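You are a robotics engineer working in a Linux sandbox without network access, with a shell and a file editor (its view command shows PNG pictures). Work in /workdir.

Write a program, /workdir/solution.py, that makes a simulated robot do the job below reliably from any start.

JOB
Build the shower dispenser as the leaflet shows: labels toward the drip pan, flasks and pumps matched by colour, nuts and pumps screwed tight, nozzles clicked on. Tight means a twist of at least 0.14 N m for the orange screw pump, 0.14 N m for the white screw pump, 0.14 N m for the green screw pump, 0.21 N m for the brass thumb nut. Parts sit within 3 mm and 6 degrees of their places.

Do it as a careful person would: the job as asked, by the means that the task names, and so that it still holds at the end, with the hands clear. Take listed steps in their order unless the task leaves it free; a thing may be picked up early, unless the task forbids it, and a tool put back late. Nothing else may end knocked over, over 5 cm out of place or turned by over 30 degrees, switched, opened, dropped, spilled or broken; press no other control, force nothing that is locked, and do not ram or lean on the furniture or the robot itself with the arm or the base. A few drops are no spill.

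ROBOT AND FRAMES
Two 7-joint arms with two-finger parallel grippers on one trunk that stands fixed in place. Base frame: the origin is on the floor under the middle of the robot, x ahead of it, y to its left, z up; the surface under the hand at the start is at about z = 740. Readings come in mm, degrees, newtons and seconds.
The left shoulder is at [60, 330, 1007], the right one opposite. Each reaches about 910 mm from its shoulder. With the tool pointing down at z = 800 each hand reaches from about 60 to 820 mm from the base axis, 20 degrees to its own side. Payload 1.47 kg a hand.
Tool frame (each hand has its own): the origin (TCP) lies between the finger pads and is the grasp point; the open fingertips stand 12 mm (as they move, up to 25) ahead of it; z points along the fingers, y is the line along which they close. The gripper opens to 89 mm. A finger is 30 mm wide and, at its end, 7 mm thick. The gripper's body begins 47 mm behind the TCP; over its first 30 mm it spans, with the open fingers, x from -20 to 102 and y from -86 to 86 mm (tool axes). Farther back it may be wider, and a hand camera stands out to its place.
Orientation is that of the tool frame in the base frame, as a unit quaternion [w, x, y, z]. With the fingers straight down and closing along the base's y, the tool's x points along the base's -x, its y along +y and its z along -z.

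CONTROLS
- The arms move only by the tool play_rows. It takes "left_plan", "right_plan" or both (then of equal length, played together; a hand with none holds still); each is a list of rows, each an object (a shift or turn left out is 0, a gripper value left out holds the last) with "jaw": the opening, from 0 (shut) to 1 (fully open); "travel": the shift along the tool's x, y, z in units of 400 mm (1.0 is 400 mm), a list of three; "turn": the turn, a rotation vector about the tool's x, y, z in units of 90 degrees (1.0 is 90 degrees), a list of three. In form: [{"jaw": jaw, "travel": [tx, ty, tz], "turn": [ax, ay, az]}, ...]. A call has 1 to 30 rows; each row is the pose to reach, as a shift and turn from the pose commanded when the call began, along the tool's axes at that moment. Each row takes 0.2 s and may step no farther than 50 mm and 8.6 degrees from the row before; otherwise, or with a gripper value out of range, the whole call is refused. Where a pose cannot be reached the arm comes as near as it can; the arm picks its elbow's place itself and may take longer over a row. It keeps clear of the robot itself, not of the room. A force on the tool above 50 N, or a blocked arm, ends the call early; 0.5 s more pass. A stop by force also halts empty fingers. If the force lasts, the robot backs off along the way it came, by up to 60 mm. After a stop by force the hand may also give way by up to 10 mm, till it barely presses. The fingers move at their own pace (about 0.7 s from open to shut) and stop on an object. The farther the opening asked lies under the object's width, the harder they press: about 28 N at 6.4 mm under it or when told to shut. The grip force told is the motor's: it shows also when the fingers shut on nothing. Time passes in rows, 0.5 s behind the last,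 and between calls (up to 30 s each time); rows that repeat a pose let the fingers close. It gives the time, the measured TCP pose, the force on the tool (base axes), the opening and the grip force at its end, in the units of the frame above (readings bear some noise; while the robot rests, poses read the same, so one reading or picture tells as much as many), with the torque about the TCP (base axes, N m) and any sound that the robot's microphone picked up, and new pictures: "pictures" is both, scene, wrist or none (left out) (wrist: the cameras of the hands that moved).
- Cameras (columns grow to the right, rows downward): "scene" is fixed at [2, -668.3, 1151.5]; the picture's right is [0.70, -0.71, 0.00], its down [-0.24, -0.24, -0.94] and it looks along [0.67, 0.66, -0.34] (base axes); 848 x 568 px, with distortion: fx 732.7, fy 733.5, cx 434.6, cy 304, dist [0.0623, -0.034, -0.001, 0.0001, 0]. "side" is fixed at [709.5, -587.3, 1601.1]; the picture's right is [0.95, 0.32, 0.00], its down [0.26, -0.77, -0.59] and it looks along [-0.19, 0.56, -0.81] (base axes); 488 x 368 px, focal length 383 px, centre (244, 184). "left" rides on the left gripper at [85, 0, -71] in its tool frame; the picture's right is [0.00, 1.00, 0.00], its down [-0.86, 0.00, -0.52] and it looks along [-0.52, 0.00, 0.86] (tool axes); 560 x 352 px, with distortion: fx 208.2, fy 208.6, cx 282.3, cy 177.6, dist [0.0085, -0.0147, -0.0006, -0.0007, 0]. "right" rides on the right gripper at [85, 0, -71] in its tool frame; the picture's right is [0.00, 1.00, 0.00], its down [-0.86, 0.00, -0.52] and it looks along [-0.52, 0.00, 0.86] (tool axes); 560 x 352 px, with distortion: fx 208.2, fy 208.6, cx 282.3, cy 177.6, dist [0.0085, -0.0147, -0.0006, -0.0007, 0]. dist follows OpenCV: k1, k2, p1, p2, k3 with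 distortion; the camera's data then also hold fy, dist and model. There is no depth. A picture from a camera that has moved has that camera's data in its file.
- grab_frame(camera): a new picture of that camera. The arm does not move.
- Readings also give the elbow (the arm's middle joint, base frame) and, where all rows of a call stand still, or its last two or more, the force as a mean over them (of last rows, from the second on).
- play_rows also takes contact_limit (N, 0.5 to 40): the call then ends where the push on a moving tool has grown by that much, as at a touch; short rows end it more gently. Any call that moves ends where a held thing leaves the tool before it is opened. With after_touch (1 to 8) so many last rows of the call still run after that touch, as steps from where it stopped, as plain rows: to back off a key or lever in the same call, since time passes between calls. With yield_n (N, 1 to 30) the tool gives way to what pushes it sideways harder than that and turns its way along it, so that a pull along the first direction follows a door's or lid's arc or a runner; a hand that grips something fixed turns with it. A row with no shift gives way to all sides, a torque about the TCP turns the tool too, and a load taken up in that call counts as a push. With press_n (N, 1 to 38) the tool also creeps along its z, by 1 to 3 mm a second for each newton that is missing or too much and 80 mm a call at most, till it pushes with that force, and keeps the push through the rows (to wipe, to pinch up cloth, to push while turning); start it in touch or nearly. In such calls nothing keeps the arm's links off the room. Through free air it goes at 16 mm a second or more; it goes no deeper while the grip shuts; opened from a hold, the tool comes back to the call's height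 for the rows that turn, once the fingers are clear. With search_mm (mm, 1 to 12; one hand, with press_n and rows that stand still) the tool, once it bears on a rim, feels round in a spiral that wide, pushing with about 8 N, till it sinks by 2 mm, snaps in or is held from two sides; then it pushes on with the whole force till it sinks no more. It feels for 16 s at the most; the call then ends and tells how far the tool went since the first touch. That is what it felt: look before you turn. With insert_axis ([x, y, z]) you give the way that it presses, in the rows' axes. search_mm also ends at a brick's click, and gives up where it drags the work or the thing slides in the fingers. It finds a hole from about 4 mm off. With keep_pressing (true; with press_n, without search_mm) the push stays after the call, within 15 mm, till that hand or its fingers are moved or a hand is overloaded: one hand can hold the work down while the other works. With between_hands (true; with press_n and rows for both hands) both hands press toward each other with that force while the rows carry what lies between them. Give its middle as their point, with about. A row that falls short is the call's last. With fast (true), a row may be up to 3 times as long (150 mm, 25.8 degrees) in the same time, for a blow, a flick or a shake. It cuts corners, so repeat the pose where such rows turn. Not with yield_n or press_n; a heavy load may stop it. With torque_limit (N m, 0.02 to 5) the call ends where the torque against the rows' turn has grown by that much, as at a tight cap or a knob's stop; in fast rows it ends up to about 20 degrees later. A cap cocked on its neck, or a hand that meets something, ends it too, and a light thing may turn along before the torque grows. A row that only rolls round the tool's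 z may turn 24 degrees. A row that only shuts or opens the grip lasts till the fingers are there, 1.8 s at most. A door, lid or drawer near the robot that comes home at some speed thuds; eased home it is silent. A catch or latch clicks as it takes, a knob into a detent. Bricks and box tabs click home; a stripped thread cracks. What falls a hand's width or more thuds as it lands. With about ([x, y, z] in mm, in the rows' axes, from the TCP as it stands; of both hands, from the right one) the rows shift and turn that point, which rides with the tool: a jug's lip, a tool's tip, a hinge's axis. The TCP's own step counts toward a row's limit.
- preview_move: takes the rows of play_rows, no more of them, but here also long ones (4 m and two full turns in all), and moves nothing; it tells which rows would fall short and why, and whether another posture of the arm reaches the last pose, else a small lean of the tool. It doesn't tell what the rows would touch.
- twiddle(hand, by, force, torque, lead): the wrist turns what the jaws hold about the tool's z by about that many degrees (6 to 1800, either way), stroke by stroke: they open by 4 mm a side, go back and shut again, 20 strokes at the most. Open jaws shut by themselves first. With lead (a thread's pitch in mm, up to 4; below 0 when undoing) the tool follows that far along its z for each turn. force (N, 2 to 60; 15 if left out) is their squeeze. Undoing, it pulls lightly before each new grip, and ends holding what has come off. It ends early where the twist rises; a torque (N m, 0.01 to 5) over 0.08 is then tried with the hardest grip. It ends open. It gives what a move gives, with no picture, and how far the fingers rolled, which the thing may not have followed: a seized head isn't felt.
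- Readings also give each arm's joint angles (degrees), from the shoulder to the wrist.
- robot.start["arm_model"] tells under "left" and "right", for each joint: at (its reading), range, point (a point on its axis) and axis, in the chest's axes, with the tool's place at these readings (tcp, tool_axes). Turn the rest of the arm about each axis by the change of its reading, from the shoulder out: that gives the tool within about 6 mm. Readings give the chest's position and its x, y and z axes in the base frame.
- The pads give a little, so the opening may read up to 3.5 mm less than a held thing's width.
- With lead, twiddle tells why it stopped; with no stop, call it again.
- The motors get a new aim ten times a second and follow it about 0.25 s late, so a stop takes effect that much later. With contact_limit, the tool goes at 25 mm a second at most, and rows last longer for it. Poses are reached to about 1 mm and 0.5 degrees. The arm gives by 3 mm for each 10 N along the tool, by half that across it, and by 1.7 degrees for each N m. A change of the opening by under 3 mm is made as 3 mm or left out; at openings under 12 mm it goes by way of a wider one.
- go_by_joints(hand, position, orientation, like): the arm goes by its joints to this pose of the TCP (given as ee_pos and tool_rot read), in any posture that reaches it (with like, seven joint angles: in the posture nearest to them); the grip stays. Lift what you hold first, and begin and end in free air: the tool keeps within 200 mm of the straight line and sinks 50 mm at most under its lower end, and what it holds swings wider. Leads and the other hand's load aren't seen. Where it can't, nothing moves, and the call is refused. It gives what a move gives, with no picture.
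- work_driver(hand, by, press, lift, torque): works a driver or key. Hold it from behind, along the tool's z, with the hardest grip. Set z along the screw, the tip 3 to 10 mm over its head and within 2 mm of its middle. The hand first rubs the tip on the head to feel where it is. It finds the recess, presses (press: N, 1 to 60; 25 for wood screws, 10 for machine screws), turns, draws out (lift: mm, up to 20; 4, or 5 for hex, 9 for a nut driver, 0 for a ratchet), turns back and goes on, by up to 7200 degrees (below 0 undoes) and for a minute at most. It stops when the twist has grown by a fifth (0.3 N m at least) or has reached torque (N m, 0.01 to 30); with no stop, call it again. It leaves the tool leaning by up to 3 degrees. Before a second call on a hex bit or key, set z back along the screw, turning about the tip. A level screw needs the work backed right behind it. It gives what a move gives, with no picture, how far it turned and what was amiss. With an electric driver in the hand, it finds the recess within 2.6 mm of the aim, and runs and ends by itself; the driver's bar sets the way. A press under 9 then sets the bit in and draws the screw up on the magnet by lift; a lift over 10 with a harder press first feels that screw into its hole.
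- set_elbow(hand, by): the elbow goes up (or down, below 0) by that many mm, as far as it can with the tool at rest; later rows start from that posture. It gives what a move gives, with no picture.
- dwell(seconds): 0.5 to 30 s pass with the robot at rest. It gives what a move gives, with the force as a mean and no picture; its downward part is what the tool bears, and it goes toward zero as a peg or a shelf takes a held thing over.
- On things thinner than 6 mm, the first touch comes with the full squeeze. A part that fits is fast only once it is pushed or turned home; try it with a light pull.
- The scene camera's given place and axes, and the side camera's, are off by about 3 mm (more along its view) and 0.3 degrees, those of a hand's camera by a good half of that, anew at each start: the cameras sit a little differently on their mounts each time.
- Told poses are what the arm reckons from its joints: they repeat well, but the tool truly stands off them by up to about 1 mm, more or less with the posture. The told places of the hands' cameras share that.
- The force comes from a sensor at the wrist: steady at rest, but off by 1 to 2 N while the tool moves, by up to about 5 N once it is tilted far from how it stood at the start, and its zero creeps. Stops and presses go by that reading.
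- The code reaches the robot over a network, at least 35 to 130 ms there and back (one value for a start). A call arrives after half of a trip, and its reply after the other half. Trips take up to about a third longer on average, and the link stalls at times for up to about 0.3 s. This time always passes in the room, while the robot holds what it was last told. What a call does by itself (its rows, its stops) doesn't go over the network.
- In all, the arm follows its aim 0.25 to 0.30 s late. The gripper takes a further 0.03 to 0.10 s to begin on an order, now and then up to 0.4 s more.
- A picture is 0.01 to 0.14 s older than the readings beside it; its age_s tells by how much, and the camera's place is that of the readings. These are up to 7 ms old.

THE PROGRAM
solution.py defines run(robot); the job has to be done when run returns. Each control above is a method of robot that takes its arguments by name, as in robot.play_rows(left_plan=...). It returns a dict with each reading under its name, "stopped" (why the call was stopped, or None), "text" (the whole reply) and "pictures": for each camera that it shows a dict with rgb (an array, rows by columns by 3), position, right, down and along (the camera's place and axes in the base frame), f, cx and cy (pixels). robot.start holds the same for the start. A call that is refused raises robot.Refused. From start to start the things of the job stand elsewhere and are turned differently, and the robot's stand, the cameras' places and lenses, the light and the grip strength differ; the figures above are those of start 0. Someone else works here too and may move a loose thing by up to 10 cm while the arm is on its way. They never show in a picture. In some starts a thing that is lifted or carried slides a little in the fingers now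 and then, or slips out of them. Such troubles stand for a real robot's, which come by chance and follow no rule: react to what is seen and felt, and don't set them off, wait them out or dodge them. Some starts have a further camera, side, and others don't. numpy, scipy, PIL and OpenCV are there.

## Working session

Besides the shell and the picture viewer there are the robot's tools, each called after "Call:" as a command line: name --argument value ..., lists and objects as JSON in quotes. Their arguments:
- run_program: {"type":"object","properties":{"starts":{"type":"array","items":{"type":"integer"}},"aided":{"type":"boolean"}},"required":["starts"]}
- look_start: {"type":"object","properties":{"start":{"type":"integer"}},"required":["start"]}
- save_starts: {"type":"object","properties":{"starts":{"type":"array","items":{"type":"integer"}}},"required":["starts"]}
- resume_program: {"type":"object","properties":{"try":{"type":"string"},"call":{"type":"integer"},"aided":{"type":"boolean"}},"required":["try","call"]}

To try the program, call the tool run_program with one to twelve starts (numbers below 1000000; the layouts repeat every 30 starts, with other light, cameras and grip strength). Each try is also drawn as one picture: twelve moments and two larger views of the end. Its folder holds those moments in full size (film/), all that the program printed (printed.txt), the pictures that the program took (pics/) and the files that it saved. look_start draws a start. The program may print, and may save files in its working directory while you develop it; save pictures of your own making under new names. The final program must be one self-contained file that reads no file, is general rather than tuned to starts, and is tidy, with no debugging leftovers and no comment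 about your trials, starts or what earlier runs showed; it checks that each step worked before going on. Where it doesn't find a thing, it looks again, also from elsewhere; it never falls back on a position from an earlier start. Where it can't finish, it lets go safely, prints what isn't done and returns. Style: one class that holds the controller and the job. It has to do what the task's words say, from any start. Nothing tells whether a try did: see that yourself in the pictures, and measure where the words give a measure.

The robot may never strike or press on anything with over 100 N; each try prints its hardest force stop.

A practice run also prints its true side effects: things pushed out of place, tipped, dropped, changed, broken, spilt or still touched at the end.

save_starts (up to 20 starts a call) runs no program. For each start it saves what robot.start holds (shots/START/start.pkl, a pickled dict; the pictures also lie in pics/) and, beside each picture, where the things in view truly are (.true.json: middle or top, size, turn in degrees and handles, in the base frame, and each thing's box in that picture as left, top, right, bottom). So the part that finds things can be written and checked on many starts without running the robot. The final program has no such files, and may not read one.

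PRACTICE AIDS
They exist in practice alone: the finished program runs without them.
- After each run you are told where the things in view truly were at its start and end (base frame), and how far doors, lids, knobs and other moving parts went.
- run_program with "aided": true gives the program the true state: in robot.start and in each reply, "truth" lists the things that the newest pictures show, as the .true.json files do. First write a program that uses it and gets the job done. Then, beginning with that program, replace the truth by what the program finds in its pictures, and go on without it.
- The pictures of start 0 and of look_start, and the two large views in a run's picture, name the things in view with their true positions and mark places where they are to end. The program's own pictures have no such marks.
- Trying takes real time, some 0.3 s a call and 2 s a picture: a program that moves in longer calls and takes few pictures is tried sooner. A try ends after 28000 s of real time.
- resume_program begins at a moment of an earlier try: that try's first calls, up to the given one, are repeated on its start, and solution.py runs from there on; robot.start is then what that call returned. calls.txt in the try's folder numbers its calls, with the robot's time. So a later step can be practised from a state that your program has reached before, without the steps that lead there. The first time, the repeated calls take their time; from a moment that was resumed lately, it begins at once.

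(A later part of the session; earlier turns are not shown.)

View /workdir/v/a.png

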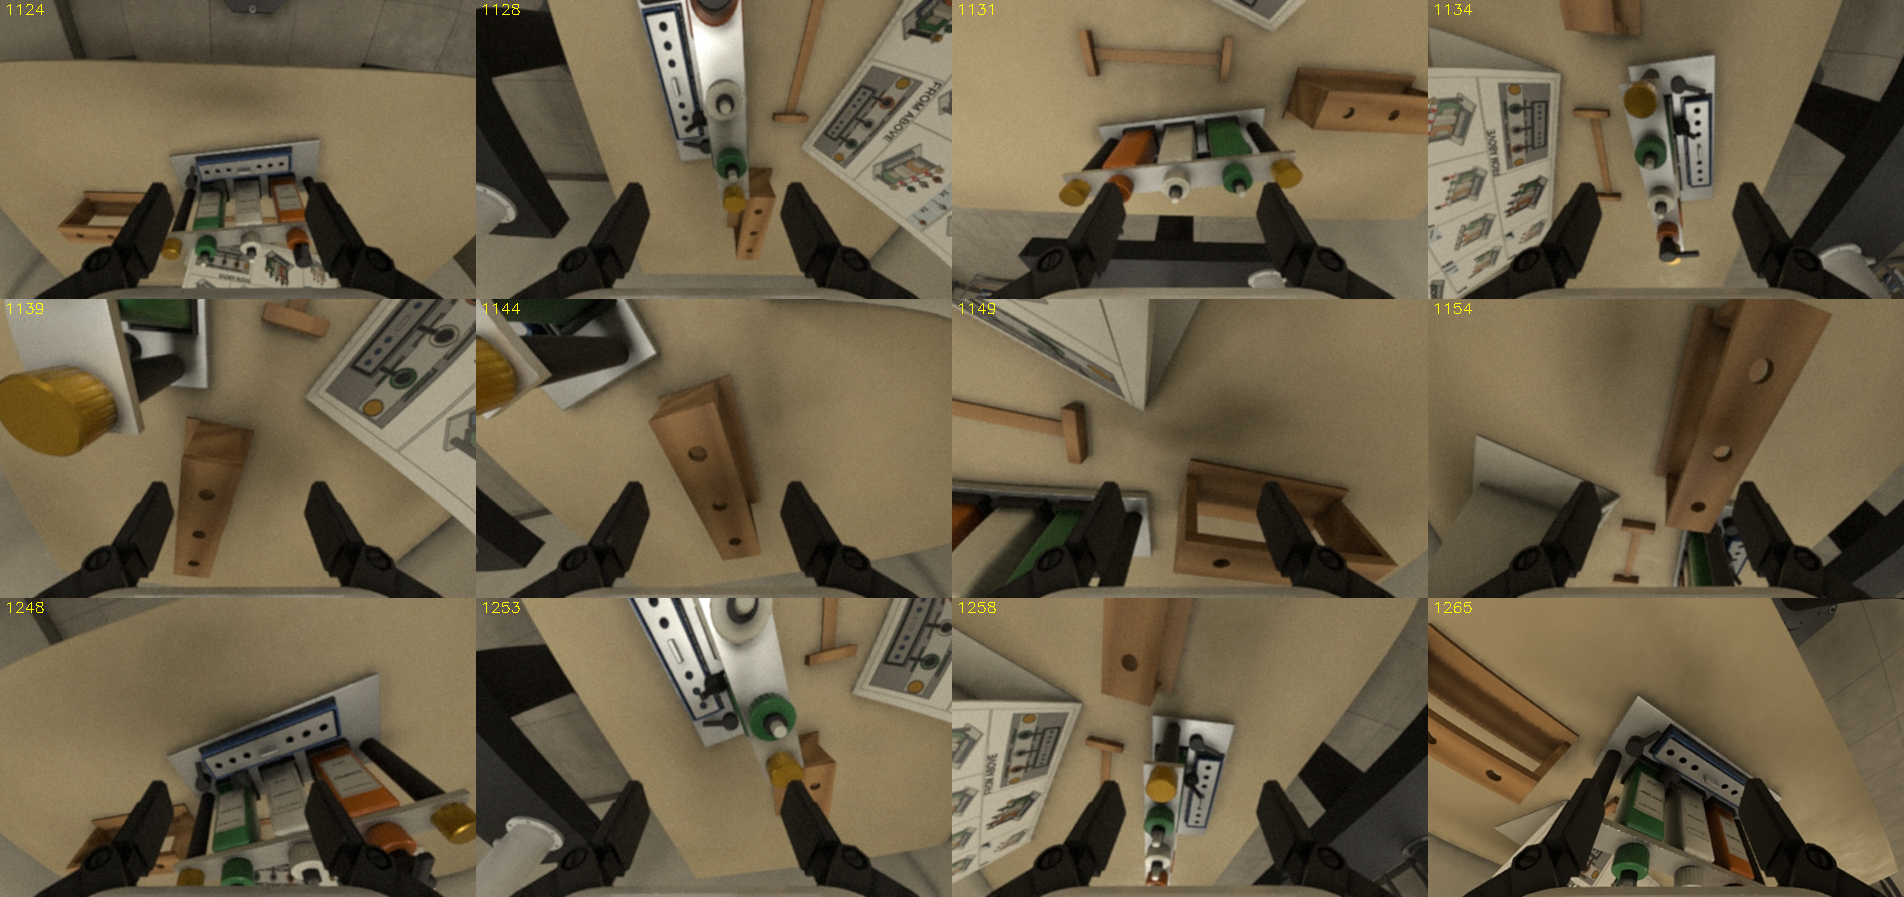

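```bash
cd /workdir && wc -l dev/*.py
```

```text
    13 dev/build.py
     9 dev/calls.py
    24 dev/drops.py
    22 dev/drops_core.py
   127 dev/e1.py
     9 dev/ed.py
   103 dev/geo.py
    48 dev/geofit.py
    62 dev/hook.py
    29 dev/io_.py
  1062 dev/job.py
   428 dev/job_old.py
     9 dev/lay.py
    15 dev/mont.py
    55 dev/off.py
     9 dev/pics.py
    19 dev/q.py
     9 dev/q2.py
     8 dev/sim.py
    10 dev/tloc.py
    22 dev/tplan.py
    25 dev/treach.py
    22 dev/tsurvey.py
   441 dev/vis.py
   209 dev/vis2.py
   208 dev/vis3.py
    30 dev/x1.py
    75 dev/x2.py
    16 dev/x3.py
     4 dev/x_lost.py
    26 dev/x_nut.py
    44 dev/xlib.py
  3192 total
```

```bash
cd /workdir && sed -n 1,520p dev/job.py
```

```text
# --------------------------------------------------------------------------- grips and reach

SIDES = {"left": 1, "right": -1}
DOWN = np.diag([-1.0, 1.0, -1.0, 1.0])
OPEN, ROLLS, HEADROOM = 88.7, (15, 300), 20
GIVE = 0.8  # mm by which the commanded pose lies under the hand for each N of push
ANY_YAW, PITCHES = range(0, 360, 15), (0, -8, 8, -15, 15, -20, 20, -25, 25, -30, 30, -36, 36)
# Per kind: the width that is gripped, the lowest level of the fingertips, how far behind the tips
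# the part's axis passes, the yaws of the hand, the turn that leaves the part looking the same,
# how far above its place the part meets the rim of what takes it, and how far above its place
# it stops before it is screwed or pressed home.
GRIPS = {
    "pan": Record(width=42, level=8, depth=8, yaws=(90, 270), period=180, entry=5, rest=0),
    "grid": Record(width=5.5, level=17, depth=6, yaws=(90, 270), period=180, entry=17, rest=0),
    "flask": Record(width=44, level=72, depth=18, yaws=(0, 90, 180, 270), period=360, entry=14, rest=0),
    "sleeve": Record(width=22, level=72, depth=18, yaws=ANY_YAW, period=15, entry=126, rest=0),
    "yoke": Record(width=38, level=1.2, depth=4, yaws=(90, 270), period=180, entry=21, rest=0),
    "nut": Record(width=28, level=4, depth=8, yaws=ANY_YAW, period=15, entry=14, rest=8),
    "pump": Record(width=32, level=3, depth=8, yaws=ANY_YAW, period=15, entry=12, rest=6.5),
    "nozzle": Record(width=22, level=3, depth=8, yaws=(0, 180), period=360, entry=10, rest=5),
}
THREADS = {"nut": Record(lead=1.4, torque=0.34, calls=8), "pump": Record(lead=3.0, torque=0.24, calls=6)}
PECKS = [(0, 0, 0), (1, 0, 0), (-1, 0, 0), (0, 1, 0), (0, -1, 0), (0, 0, 0.4), (0, 0, -0.4)]
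PECKS += [(size * np.cos(turn), size * np.sin(turn), 0) for size, count in ((1.9, 8), (3.0, 10))
          for turn in np.arange(count) * 2 * np.pi / count]
PROBES = [(0, 4), (0, 0), (2, 0), (-2, 0), (0, -2), (0, 2), (2.2, 2.2), (-2.2, -2.2), (2.2, -2.2), (-2.2, 2.2)]
NOTHING = np.zeros((0, 3))


def tool_pose(x, y, z, yaw, pitch=0.0):
    """A hand that points down; at yaw 0 its camera is on the robot's side."""
    return pose(x, y, z, yaw) @ twist([0, 0, 0, 0, pitch, 0]) @ DOWN


def parking(hand):
    return tool_pose(400, 400 * SIDES[hand], 1100, 40 * SIDES[hand])


def grasp_of(grip, yaw, pitch):
    """The tool's pose in the frame of the part that it holds."""
    lean = np.radians(pitch)
    height = grip.level + 15 * abs(np.sin(lean)) * (grip.level > 2) + grip.depth * np.cos(lean)
    return tool_pose(0, 0, height, yaw, pitch) @ pose(z=grip.depth - fingertip(grip.width))


def lowest(tool, opening):
    return carry(tool, corners_of(gripper_shape(opening)))[..., 2].min()


def overhang(grip, grasp):
    """How high over its support a part has to be let go, lest the fingertips touch first."""
    gap = lowest(grasp, grip.width)
    return 0.0 if gap > 0.5 else 3 - gap


def to_wrist(hand, tool):
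    return tool[:3, 3] - 247 * tool[:3, 2] - [60, 330 * SIDES[hand], 1007]


def spare_reach(hand, tool):
    x, y, z = to_wrist(hand, tool) @ tool[:3, :3]
    return 649 - np.hypot(np.hypot(x, y) - 76, z)


def bearing(hand, tool):
    x, y, _ = to_wrist(hand, tool)
    return np.degrees(np.arctan2(y, x))


def heading(tool):
    return np.degrees(np.arctan2(-tool[0, 1], tool[1, 1]))


def roll_of(hand, tool):
    """The wrist's roll, from 0 to 360: at both ends the camera faces the shoulder."""
    return (SIDES[hand] * (heading(tool) - bearing(hand, tool)) + 20) % 360 - 20


def path(hand, start, end, stride):
    """Rows from one tool pose to another that turn the way round which the wrist allows."""
    turn = SIDES[hand] * (roll_of(hand, end) - roll_of(hand, start)) + bearing(hand, end) - bearing(hand, start)
    lean = step_of(inverse(pose(yaw=turn) @ start) @ end)[3:]
    shift = end[:3, 3] - start[:3, 3]
    count = 1 + int(max(np.linalg.norm(shift) / stride, (abs(turn) + np.linalg.norm(lean)) / 8.2))
    rows = []
    for share in np.arange(1, count + 1) / count:
        rows.append(pose(yaw=share * turn) @ start @ twist([0, 0, 0, *share * lean]))
        rows[-1][:3, 3] = start[:3, 3] + share * shift
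    return rows


def raised(frame, height):
    return pose(z=height) @ frame


def at_level(frame, level):
    return raised(frame, level - frame[2, 3])


def level_over(points, outline, tool):
    """The lowest level at which an outline that rides with the tool passes well over the points."""
    outline = carry(at_level(tool, 0), outline)
    aside = spatial.distance.cdist(outline[:, :2], points[:, :2])
    over = (points[:, 2] - outline[:, 2:] - 2 * (aside - 15).clip(0)).max()
    return max(over, TABLE_Z + 10 - outline[:, 2].min()) + HEADROOM


def clearance(tool, opening, points):
    """How near the points come to the hand, up to 25 mm."""
    points = carry(inverse(tool), points)
    x, y, z = points.T
    near = (z < 50) & (abs(y) < 110) & (abs(x) < np.where(z > -45, 42, 130))
    return distance_to(gripper_shape(opening), points[near]).min(initial=25)


def effort_of(hand, tool, opening, points, level):
    """How awkward a tool pose is; infinite if the hand can't come down to it from the level."""
    spare = min(spare_reach(hand, tool), spare_reach(hand, at_level(tool, level)))
    roll = roll_of(hand, tool)
    if spare < 5 or not ROLLS[0] < roll < ROLLS[1] or lowest(tool, opening) < TABLE_Z + 0.5:
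        return np.inf
    gap = clearance(tool, opening, points)
    return 12 / min(gap, 15) + 20 / min(spare, 40) + abs(roll - 50) / 200 if gap > 1.5 else np.inf


def pinches(part):
    """Where the pads can hold a part: a middle, the closing line, the line along which they may lie,
    the width, and half the length and breadth of what they touch."""
    x, y, z = axes = np.eye(3)
    middle, half = part.shape[0, MIDDLE], part.shape[0, HALF]
    if part.kind in ("pan", "grid"):
        half = np.r_[half[:2], {"pan": 9.75, "grid": 7.35}[part.kind]]
        middle = half * z
    if not part.shape[0, ROUND]:
        long = half.argmax()
        found = [(middle, axes[axis], axes[long], 2 * half[axis], half[long], 0.4 * half[3 - axis - long])
                 for axis in range(3) if axis != long]
        return found + [(24 * z, x, y, 5.5, 12, 2), (23 * z, y, z, 24, 7, 2.5)] * (part.kind == "grid")
    up = part.pose[2, :3]
    turns = np.degrees(np.arctan2(up[1], up[0])) + np.array(range(0, 180, 30) if abs(up[2]) > 0.8 else [0, -15, 15])
    found = [(middle, carry(pose(yaw=turn), y), z, 2 * half[0], half[2], 0) for turn in turns]
    if part.kind != "sleeve":
        found.append((middle, z, found[0][1], 2 * half[2], 0.7 * half[0], 0.7 * half[0]))
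    if part.kind == "nozzle":
        found.append((14 * z - 14.5 * x, x, z, 51.3, 3.5, 0))
    return found


def grasps_from_above(part, points):
    """Grasps of a part in any pose, each as deep as the table and the points around allow."""
    for middle, across, along, width, length, breadth in pinches(part):
        middle, across, along = carry(part.pose, middle), part.pose[:3, :3] @ across, part.pose[:3, :3] @ along
        if abs(across[2]) > 0.75:
            continue
        patch = middle + np.array([u * along + v * np.cross(across, along) for u in np.arange(0.5 - length, length)
                                   for v in np.linspace(-breadth, breadth, 5)])
        down, offsets = unit(across * across[2] - UP), np.linspace(-1, 1, 9) * max(0.82 * length, 13)
        for side, pitch, offset in itertools.product((1, -1), range(-60, 61, 10), offsets):
            frame = pose(*middle + offset * along)
            frame[:3, :3] = np.c_[np.cross(side * across, down), side * across, down]
            frame = frame @ twist([0, 0, 0, 0, pitch, 0])
            x, _, z = carry(inverse(frame), patch).T
            found = []
            for depth in (15, 11, 8, 5, 2, 0, -2, -4, -6, -8.5):
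                tool = frame @ pose(z=depth - fingertip(width))
                bite = np.sum((abs(x) < 14) & (z < depth - 0.5) & (z > depth - 28)) / 5
                if bite > 2.5 and lowest(tool, width) > TABLE_Z + 1 and (gap := clearance(tool, width + 7, points)) > 0:
                    effort = 12 / bite + 12 / (gap + 1) + abs(offset) / 40 + abs(pitch) / 40 + 3 * abs(across[2])
                    found.append(Record(grasp=inverse(part.pose) @ tool, width=width, effort=effort,
                                        opening=width + (14 if gap > 5 else 7)))
                    if gap > 4:
                        break
            yield from sorted(found, key=lambda hold: hold.effort)[:1]


def ways_to_lay(part, hold):
    """Poses in which a held part can be let go on the table, and how far each is from standing well."""
    held, points = inverse(hold.grasp), surface(Record(shape=part.shape, pose=np.eye(4)), 8)
    upright = np.degrees(np.arctan2(held[0, 2], -held[2, 2]))
    middle, half = part.shape[0, MIDDLE], part.shape[0, HALF]
    steady = 0 if part.kind == "pump" else 0.65 * np.degrees(np.arctan2(half[:2].min(), half[2]))
    pitches = {round(np.clip(wrap(upright + turn), -limit, limit)) for turn in (0, 90, 180, 270) for limit in (40, 50, 60)}
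    for pitch, roll in itertools.product(pitches, (0, -50, 50) if part.kind in ("pan", "grid", "yoke") else [0]):
        tool = twist([0, 0, 0, roll, 0, 0]) @ tool_pose(0, 0, 0, 0, pitch)
        lies = tool @ held
        tilt, foot = tilt_of(lies), carry(lies, points)[:, 2].min()
        tilt = min(tilt, 180 - tilt) if part.kind in REVERSIBLE else tilt
        drop = max(0, foot + 1.5 - lowest(tool, hold.width))
        x, y, z = carry(lies, middle)
        cost = (z - foot) / 3 + (tilt / 10 - middle[2] / 3 if tilt < steady else 14 + 8 * (tilt > 125))
        if drop < 8:
            yield cost + drop / 2 + np.hypot(pitch, roll) / 30, pose(-x, -y, TABLE_Z + drop - foot) @ lies


def shifts_for_room(part, others, yaw):
    """Level shifts of a part that nothing bars and that give it more room, each with what it gains."""
    points = np.vstack([surface(other, 10) for other in others]) - middle_of(part)
    outline = surface(part, 8) + 2 * UP
    points = points[points[:, 2] > outline[:, 2].min() - middle_of(part)[2]]

    def gap(shift):
        return min(distance_to(other.shape, carry(inverse(other.pose), outline + shift)).min() for other in others)

    def room(shift):
        x, y, z = (points - shift).T
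        return min((np.hypot(x, y) - 0.5 * z.clip(0)).min(), 30) - abs(middle_of(part)[0] + shift[0] - 530) / 6

    wedged, cramped = min(gap(0), 0) - 1, room(np.zeros(3))
    for turn in range(0, 360, 15):
        shifts = carry(pose(yaw=yaw + turn), np.outer(np.arange(8, 110 + part.shape[0, HALF].max(), 8), [1, 0, 0]))
        free = itertools.takewhile(lambda shift: gap(shift) > wedged and (outline + shift)[:, 0].min() > 385, shifts)
        gains = [(room(shift) - cramped - np.linalg.norm(shift) / 30, shift) for shift in free]
        if len(gains) > 1:
            yield max(gains[1:], key=lambda gain: gain[0])


def pushing_poses(part, way):
    """Poses of the shut hand just behind a part that it is to push, each with how awkward it is."""
    outline, middle = surface(part, 3), middle_of(part)
    along, across, height = (outline - middle * [1, 1, 0]).dot(np.c_[way, np.cross(UP, way), UP]).T
    tips = corners_of(gripper_shape(0)[:2]).reshape(-1, 3)
    asides = np.linspace(-1, 1, 5) * min(abs(across).max() + 3, 30)
    for yaw, pitch, rise, aside in itertools.product(range(0, 360, 30), range(-40, 41, 10), (1.8, 9, 15, 28), asides):
        tool = tool_pose(0, 0, 0, yaw + np.degrees(np.arctan2(way[1], way[0])), pitch) @ pose(z=-fingertip(0))
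        tool = raised(tool, max(height.min(), TABLE_Z) + rise - lowest(tool, 0))
        ends = carry(tool, tips[tips[:, 2] > 0])
        met = (abs(across - aside) < abs(ends @ np.cross(UP, way)).max() - 2) & (height > ends[:, 2].min() + 2)
        if met.any() and np.ptp(height[met]) > min(0.3 * np.ptp(height) - 2, 10):
            tool[:2, 3] += (middle + aside * np.cross(UP, way) + (along[met].min() - (ends @ way).max() - 4) * way)[:2]
            yield abs(pitch) / 30 + rise / 14 + abs(aside) / 12 + abs(wrap(yaw, 90)) / 20, tool


def fair_fit(part):
    """How well a part has to fit a view; white ones and fallen steel show few of their edges."""
    return 0.24 if part.colour == "white" or part.colour == "steel" and tilt_of(part.pose) > 1 else 0.33


def gap_between(first, second):
    """The distance between two poses, and the angle between them."""
    step = step_of(inverse(first) @ second)
    return np.linalg.norm(step[:3]), np.linalg.norm(step[3:])


# -------------------------------------------------------------------------------- the job

ATTEMPTS, FAIR_SHARE = 20, 0.22
FAINT_PRINT, CLEAR_PRINT = 0.016, 0.03
UNFOLDED = [-15, -25, 0, 120, 0, 85, -152]  # either arm's joints where it parks
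LOOSE_PARTS = [("flask", "orange"), ("flask", "green"), *[("sleeve", "black")] * 2, ("pan", "blue"),
               ("yoke", "steel"), ("grid", "steel"), ("flask", "white"), *[("nut", "brass")] * 2,
               ("pump", "orange"), ("pump", "green"), ("pump", "white"), *[("nozzle", "black")] * 3]


class Builder:
    """Moves the two arms, keeps track of the parts and builds the dispenser.

    One hand works at a time. Whatever goes amiss raises a RuntimeError; the step is then taken
    up again, after what is held has been put back and what is lost has been found.
    """

    def __init__(self, robot):
        self.robot, self.now = robot, robot.start
        self.aim = {hand: self.tool(hand) for hand in SIDES}
        self.mounts, self.tints = dict.fromkeys(SIDES, MOUNT), dict.fromkeys(SIDES)
        self.base = new_part("base", "black", np.eye(4))
        self.parts, self.fixtures, self.pockets = [], [], {}
        self.hand, self.sighted_by, self.held = "right", None, None
        self.rounds, self.mishaps = 0, []

    # ---- moving

    def tool(self, hand=None):
        hand = hand or self.hand
        frame = pose(*self.now[hand + "_ee_pos"])
        frame[:3, :3] = Rotation.from_quat(np.roll(self.now[hand + "_tool_rot"], -1)).as_matrix()
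        return frame

    def width(self):
        return self.now[self.hand + "_grip_width"]

    def rows(self, poses):
        rows, turn = [], np.zeros(3)
        for frame in poses:
            shift, short = np.split(step_of(inverse(self.aim[self.hand]) @ frame), 2)
            turn = min(short, short - 360 * unit(short), key=lambda way: np.linalg.norm(way - turn))
            rows.append({"travel": (shift / 400).tolist(), "turn": (turn / 90).tolist()})
        return rows

    def play(self, poses, opening=None, **options):
        """Plays tool poses as rows, keeps track of the commanded pose and tells whether it is reached."""
        rows = self.rows(poses)
        if opening is not None:
            rows[0]["jaw"] = float(np.clip(opening / OPEN, 0, 1))
        self.now = self.robot.play_rows(**{self.hand + "_plan": rows}, **options)
        miss = step_of(inverse(poses[-1]) @ self.tool())
        arrived = (not self.now["stopped"] and "press_n" not in options
                   and np.linalg.norm(miss[:3]) < 4 and np.linalg.norm(miss[3:]) < 2)
        push = self.now[self.hand + "_wrist_force"][2]
        if arrived:
            self.aim[self.hand] = poses[-1] @ twist(miss * (0.15 if np.linalg.norm(miss[:3]) < 1.5 else 0.7))
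        else:
            self.aim[self.hand] = raised(self.tool(), -GIVE * push * (push > 3.5))
        if self.now.get("heard"): note("heard", self.now["heard"], self.tool()[:3, 3])  # dev
        if part := self.held:
            part.pose = self.tool() @ inverse(part.grasp)
            if self.width() < 1.5:
                self.held, part.lost = None, True
                note("SLIP from", show(part.origin), "at", show(part.pose), "to", show(poses[-1] @ inverse(part.grasp)), self.now["stopped"])  # dev
                raise RuntimeError(f"{part.name} slipped out of the fingers")
        return arrived

    def follow(self, rows, opening=None, **options):
        """Plays any number of rows and tells whether the last was reached."""
        while len(rows) > 20:
            if not self.play(rows[:16], opening, **options):
                return False
            rows = rows[16:]
        return self.play(rows, opening, **options)

    def move(self, target, opening=None, stride=40, rest=0, **options):
        """Goes straight to a pose and tells whether it got there."""
        return self.follow(path(self.hand, self.aim[self.hand], target, stride) + [target] * rest, opening, **options)

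    def go(self, target, opening=None, **options):
        """Goes to a pose through what should be free air."""
        if not self.move(target, opening, **options):
            note("short", show(target), show(self.tool()), self.now[self.hand + "_joint angles"], extra(self.now))  # dev
            if self.now["stopped"] or not self.move(target, opening, **options):
                raise RuntimeError(f"the {self.hand} hand did not get where it should")

    def top(self):
        return max([surface(part)[:, 2].max() for part in self.parts if part is not self.held and not part.lost]
                   + [TABLE_Z + POST_TOP])

    def travel(self, target, opening=None):
        """Takes the empty hand up over everything, across and down to a pose."""
        start, outline = self.aim[self.hand], corners_of(gripper_shape(20)).reshape(-1, 3)
        depth = max((outline @ -row[2, :3]).max() for row in [start] + path(self.hand, start, target, 40))
        level = self.top() + depth + HEADROOM
        if start[2, 3] < level - 1:
            self.go(at_level(start, level))
        self.go(at_level(target, max(level, target[2, 3])), opening)
        if target[2, 3] < level - 1:
            self.go(target, contact_limit=8)

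    def convey(self, target):
        """Carries the held part to above a pose, slowly and no higher than what lies in the way demands."""
        hand = Record(shape=gripper_shape(self.width()), pose=np.eye(4))
        outline = np.vstack([surface(hand, 14), carry(inverse(self.tool()), surface(self.held, 8))])
        points = np.vstack([surface(other, 10) for other in self.known() if other is not self.held])
        rows = [self.aim[self.hand]] + path(self.hand, self.aim[self.hand], target, 20)
        levels = np.maximum.accumulate([max(level_over(points, outline, row), rows[0][2, 3]) for row in rows])
        slope = 25 * np.arange(len(rows))
        levels = np.maximum.accumulate((levels - slope)[::-1])[::-1] + slope
        rows = [at_level(row, level) for row, level in zip(rows, levels)]
        note(" convey", np.round(levels[::3] + (outline @ target[2, :3]).min() - TABLE_Z).astype(int))  # dev
        if not self.follow(path(self.hand, self.aim[self.hand], rows[0], 25) + rows[1:]):
            self.go(at_level(self.aim[self.hand], levels[-1]), stride=20)
            self.go(rows[-1], stride=20)

    def reaches(self, poses):
        """Whether the arm could pass through the poses."""
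        poses = [self.aim[self.hand]] + poses
        rows = sum((path(self.hand, *leg, 1e3)[::-7][::-1] for leg in zip(poses, poses[1:])), [])
        reply = self.robot.preview_move(**{self.hand + "_plan": self.rows(rows)})
        if "would fall short: row" in reply["text"]: note("preview", reply["text"][:150])  # dev
        return "would fall short: row" not in reply["text"]

    def grip(self, opening):
        self.play([self.aim[self.hand]] * 2, opening)

    def unfold(self):
        """A wrist that has flipped over, or an elbow that has swung far out, leaves the arm little reach."""
        joints = self.now[self.hand + "_joint angles"]
        if abs(joints[4]) > 90 or joints[5] < 0:
            note("unfold", joints)  # dev
            self.move(at_level(self.aim[self.hand], 1000))
            self.move(place := parking(self.hand))
            self.now = self.robot.go_by_joints(
                hand=self.hand, position=place[:3, 3].tolist(), like=UNFOLDED,
                orientation=np.roll(Rotation.from_matrix(place[:3, :3]).as_quat(), 1).tolist())
            self.aim[self.hand] = self.tool()
            note("unfolded", self.now[self.hand + "_joint angles"], extra(self.now))  # dev
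        elif abs(joints[2]) > 35:
            self.now = self.robot.set_elbow(hand=self.hand, by=200)

    def switch(self, hand):
        if hand != self.hand:
            self.travel(parking(self.hand))
            self.hand = hand
        self.unfold()

    # ---- looking

    def look(self):
        self.play([self.aim[self.hand]] * 2, pictures="wrist")
        lens, tool = self.now["pictures"][self.hand], self.tool()
        axes = np.transpose([lens["right"], lens["down"], lens["along"]])
        tool[:3, :3] = Rotation.from_matrix(axes @ MOUNT[:3, :3].T).as_matrix()
        image = cv2.GaussianBlur(np.asarray(lens["rgb"], np.float32), (0, 0), 0.6)
        return Record(image=image, lens=lens, tool=tool, mount=self.mounts[self.hand], hand=self.hand,
                      tint=self.tints[self.hand], opening=self.width(), masks=None, layers={})

    def known(self):
        return [part for part in self.parts + self.fixtures if not part.lost]

    def obstacles(self, but=None, also=()):
        return np.vstack([surface(other) for other in self.known() + list(also) if other is not but])

    def tour(self):
        """Views of the whole table, by both hands."""
        views = []
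        for hand, side in SIDES.items():
            self.switch(hand)
            for x, y, z, yaw in ((470, 290, 1000, 15), (620, 290, 1000, 15), (590, 280, 980, 90),
                                 (570, 40, 950, 90), (540, 20, 950, 180), (580, 10, 950, 0)):
                self.travel(tool_pose(x, side * y, max(z, self.top() + 50), side * yaw), OPEN)
                views.append(self.look())
                self.unfold()
        return views

    def look_around(self, part):
        """Views of a part from four sides, from nearer if nothing is lost."""
        self.rounds += 1
        middle, level, options = middle_of(part), self.top() + 50, []
        points = self.obstacles()
        if part.lost:
            middle[2] = TABLE_Z
        heights = [level] if any(one.lost for one in self.parts) else [*np.arange(middle[2] + 70, level, 40), level]
        for hand, yaw, height, slope in itertools.product(SIDES, range(0, 360, 30), heights, (0.2, 0.5, 0.85)):
            tool = pose(*middle[:2], 0, yaw + 11 * self.rounds) @ tool_pose(85 - slope * (height + 71 - middle[2]), 0, height, 0)
            if effort_of(hand, tool, OPEN, NOTHING, level) < np.inf and clearance(tool, OPEN, points) > 20:
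                eye = (tool @ MOUNT)[:3, 3]
                cost = np.linalg.norm(eye - middle) + 120 * (hand != self.hand)
                cost += 0 if part.lost else 500 * hidden_share(part, eye, self.known())
                options.append(Record(hand=hand, tool=tool, way=unit(eye - middle), cost=cost))
        chosen, views = [], []
        while options and len(chosen) < 4:
            chosen.append(options.pop(np.argmin([option.cost for option in options])))
            for option in options:
                option.cost += 500 * max(0, 1 - np.linalg.norm(option.way - chosen[-1].way) / 0.8) ** 2
        for option in sorted(chosen, key=lambda one: (one.hand != self.hand, roll_of(one.hand, one.tool))):
            self.switch(option.hand)
            if self.reaches([at_level(option.tool, level), option.tool]):
                self.travel(option.tool, OPEN)
                views.append(self.look())
        return views

    def sees(self, part, views, freedoms):
        """Fits the part to the views and tells whether it is really there."""
        before = part.pose
        quality = fit(part, views, self.known(), freedoms)
        share = colour_share(part, views, self.known())
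        note(" see", part.kind, len(views), show(inverse(before) @ part.pose), f"q{quality:.2f} s{share:.2f}")  # dev
        if quality > (0.6 if share < FAIR_SHARE else fair_fit(part)):
            return True
        part.pose = before
        return False

    def read_label(self, flask, views):
        """Turns the flask's frame to its label, else to a side that no view shows; tells whether it is sure."""
        marks = label_marks(flask, views, self.known())
        note(" label", np.round(marks * 100, 1))  # dev
        flask.pose = flask.pose @ pose(yaw=90 * np.argmax(np.nan_to_num(marks, nan=FAINT_PRINT)))
        return (marks > CLEAR_PRINT).any()

    def survey(self):
        """Finds the base and all loose parts, and how the cameras sit on the hands."""
        self.parts, self.fixtures = [], []
        views = self.tour()
        self.tints = {hand: table_tint([view for view in views if view.hand == hand]) for hand in SIDES}
        for view in views:
            view.tint = self.tints[view.hand]
        if search(self.base, views, []) < 0.15:
            raise RuntimeError("the base is not to be seen")
        self.parts = [self.base]
        self.adjust_cameras(views)
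        for kind, colour in LOOSE_PARTS:
            part = new_part(kind, colour, pose(*self.base.pose[:3, 3]))
            part.lost = search(part, views, self.known(), {"yoke": 16, "pump": 81.3}.get(kind, 0)) < 0.2
            self.parts.append(part)
        self.adjust_cameras(views)
        self.pockets = pocket_colours(self.base, views)
        for part in self.known()[1:]:
            part.lost = not self.sees(part, views_of(part, views, 4), on_table(part, 2))
            if part.kind == "flask" and not part.lost and not self.read_label(part, views):
                self.read_label(part, views + self.look_around(part))
        self.fixtures = [new_part("leaflet", "white", leaflet_in(views))]
        self.add_holders()

    def add_holders(self):
        """The trestle stands under the yoke and the rack under the pumps."""
        for part in self.parts:
            if part.lost:
                self.find(part)
        pumps = [part.pose[:2, 3] for part in self.loose("pump")]
        x, y = max((first - second for first, second in itertools.combinations(pumps, 2)), key=np.linalg.norm)
        self.fixtures += [new_part("trestle", "wood", at_level(self.loose("yoke")[0].pose, TABLE_Z)),
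                          new_part("rack", "wood", pose(*np.mean(pumps, 0), TABLE_Z, np.degrees(np.arctan2(-x, y))))]

    def adjust_cameras(self, views):
        for hand in SIDES:
            self.mounts[hand] = calibrate([view for view in views if view.hand == hand], self.base, self.known())

    def find(self, part):
        """Looks for a lost part near where it was, else all over the table, and then closely."""
        part.seat, guess = None, part.pose
        for views in (lambda: self.look_around(part), self.tour):
            views, others = views(), self.known()
            if locate(part, views, others) > 0.2:
                part.lost = False
                near = self.look_around(part)
                quality = locate(part, near, others, everywhere=False)
                note("found", part.name, show(part.pose), round(tilt_of(part.pose)), middle_of(part), round(quality, 2))  # dev
                if quality > fair_fit(part) + 0.09:
                    if part.kind == "flask" and tilt_of(part.pose) < 1:
                        self.read_label(part, views + near)
                    part.seat, part.not_at = self.seat_under(part), []
```

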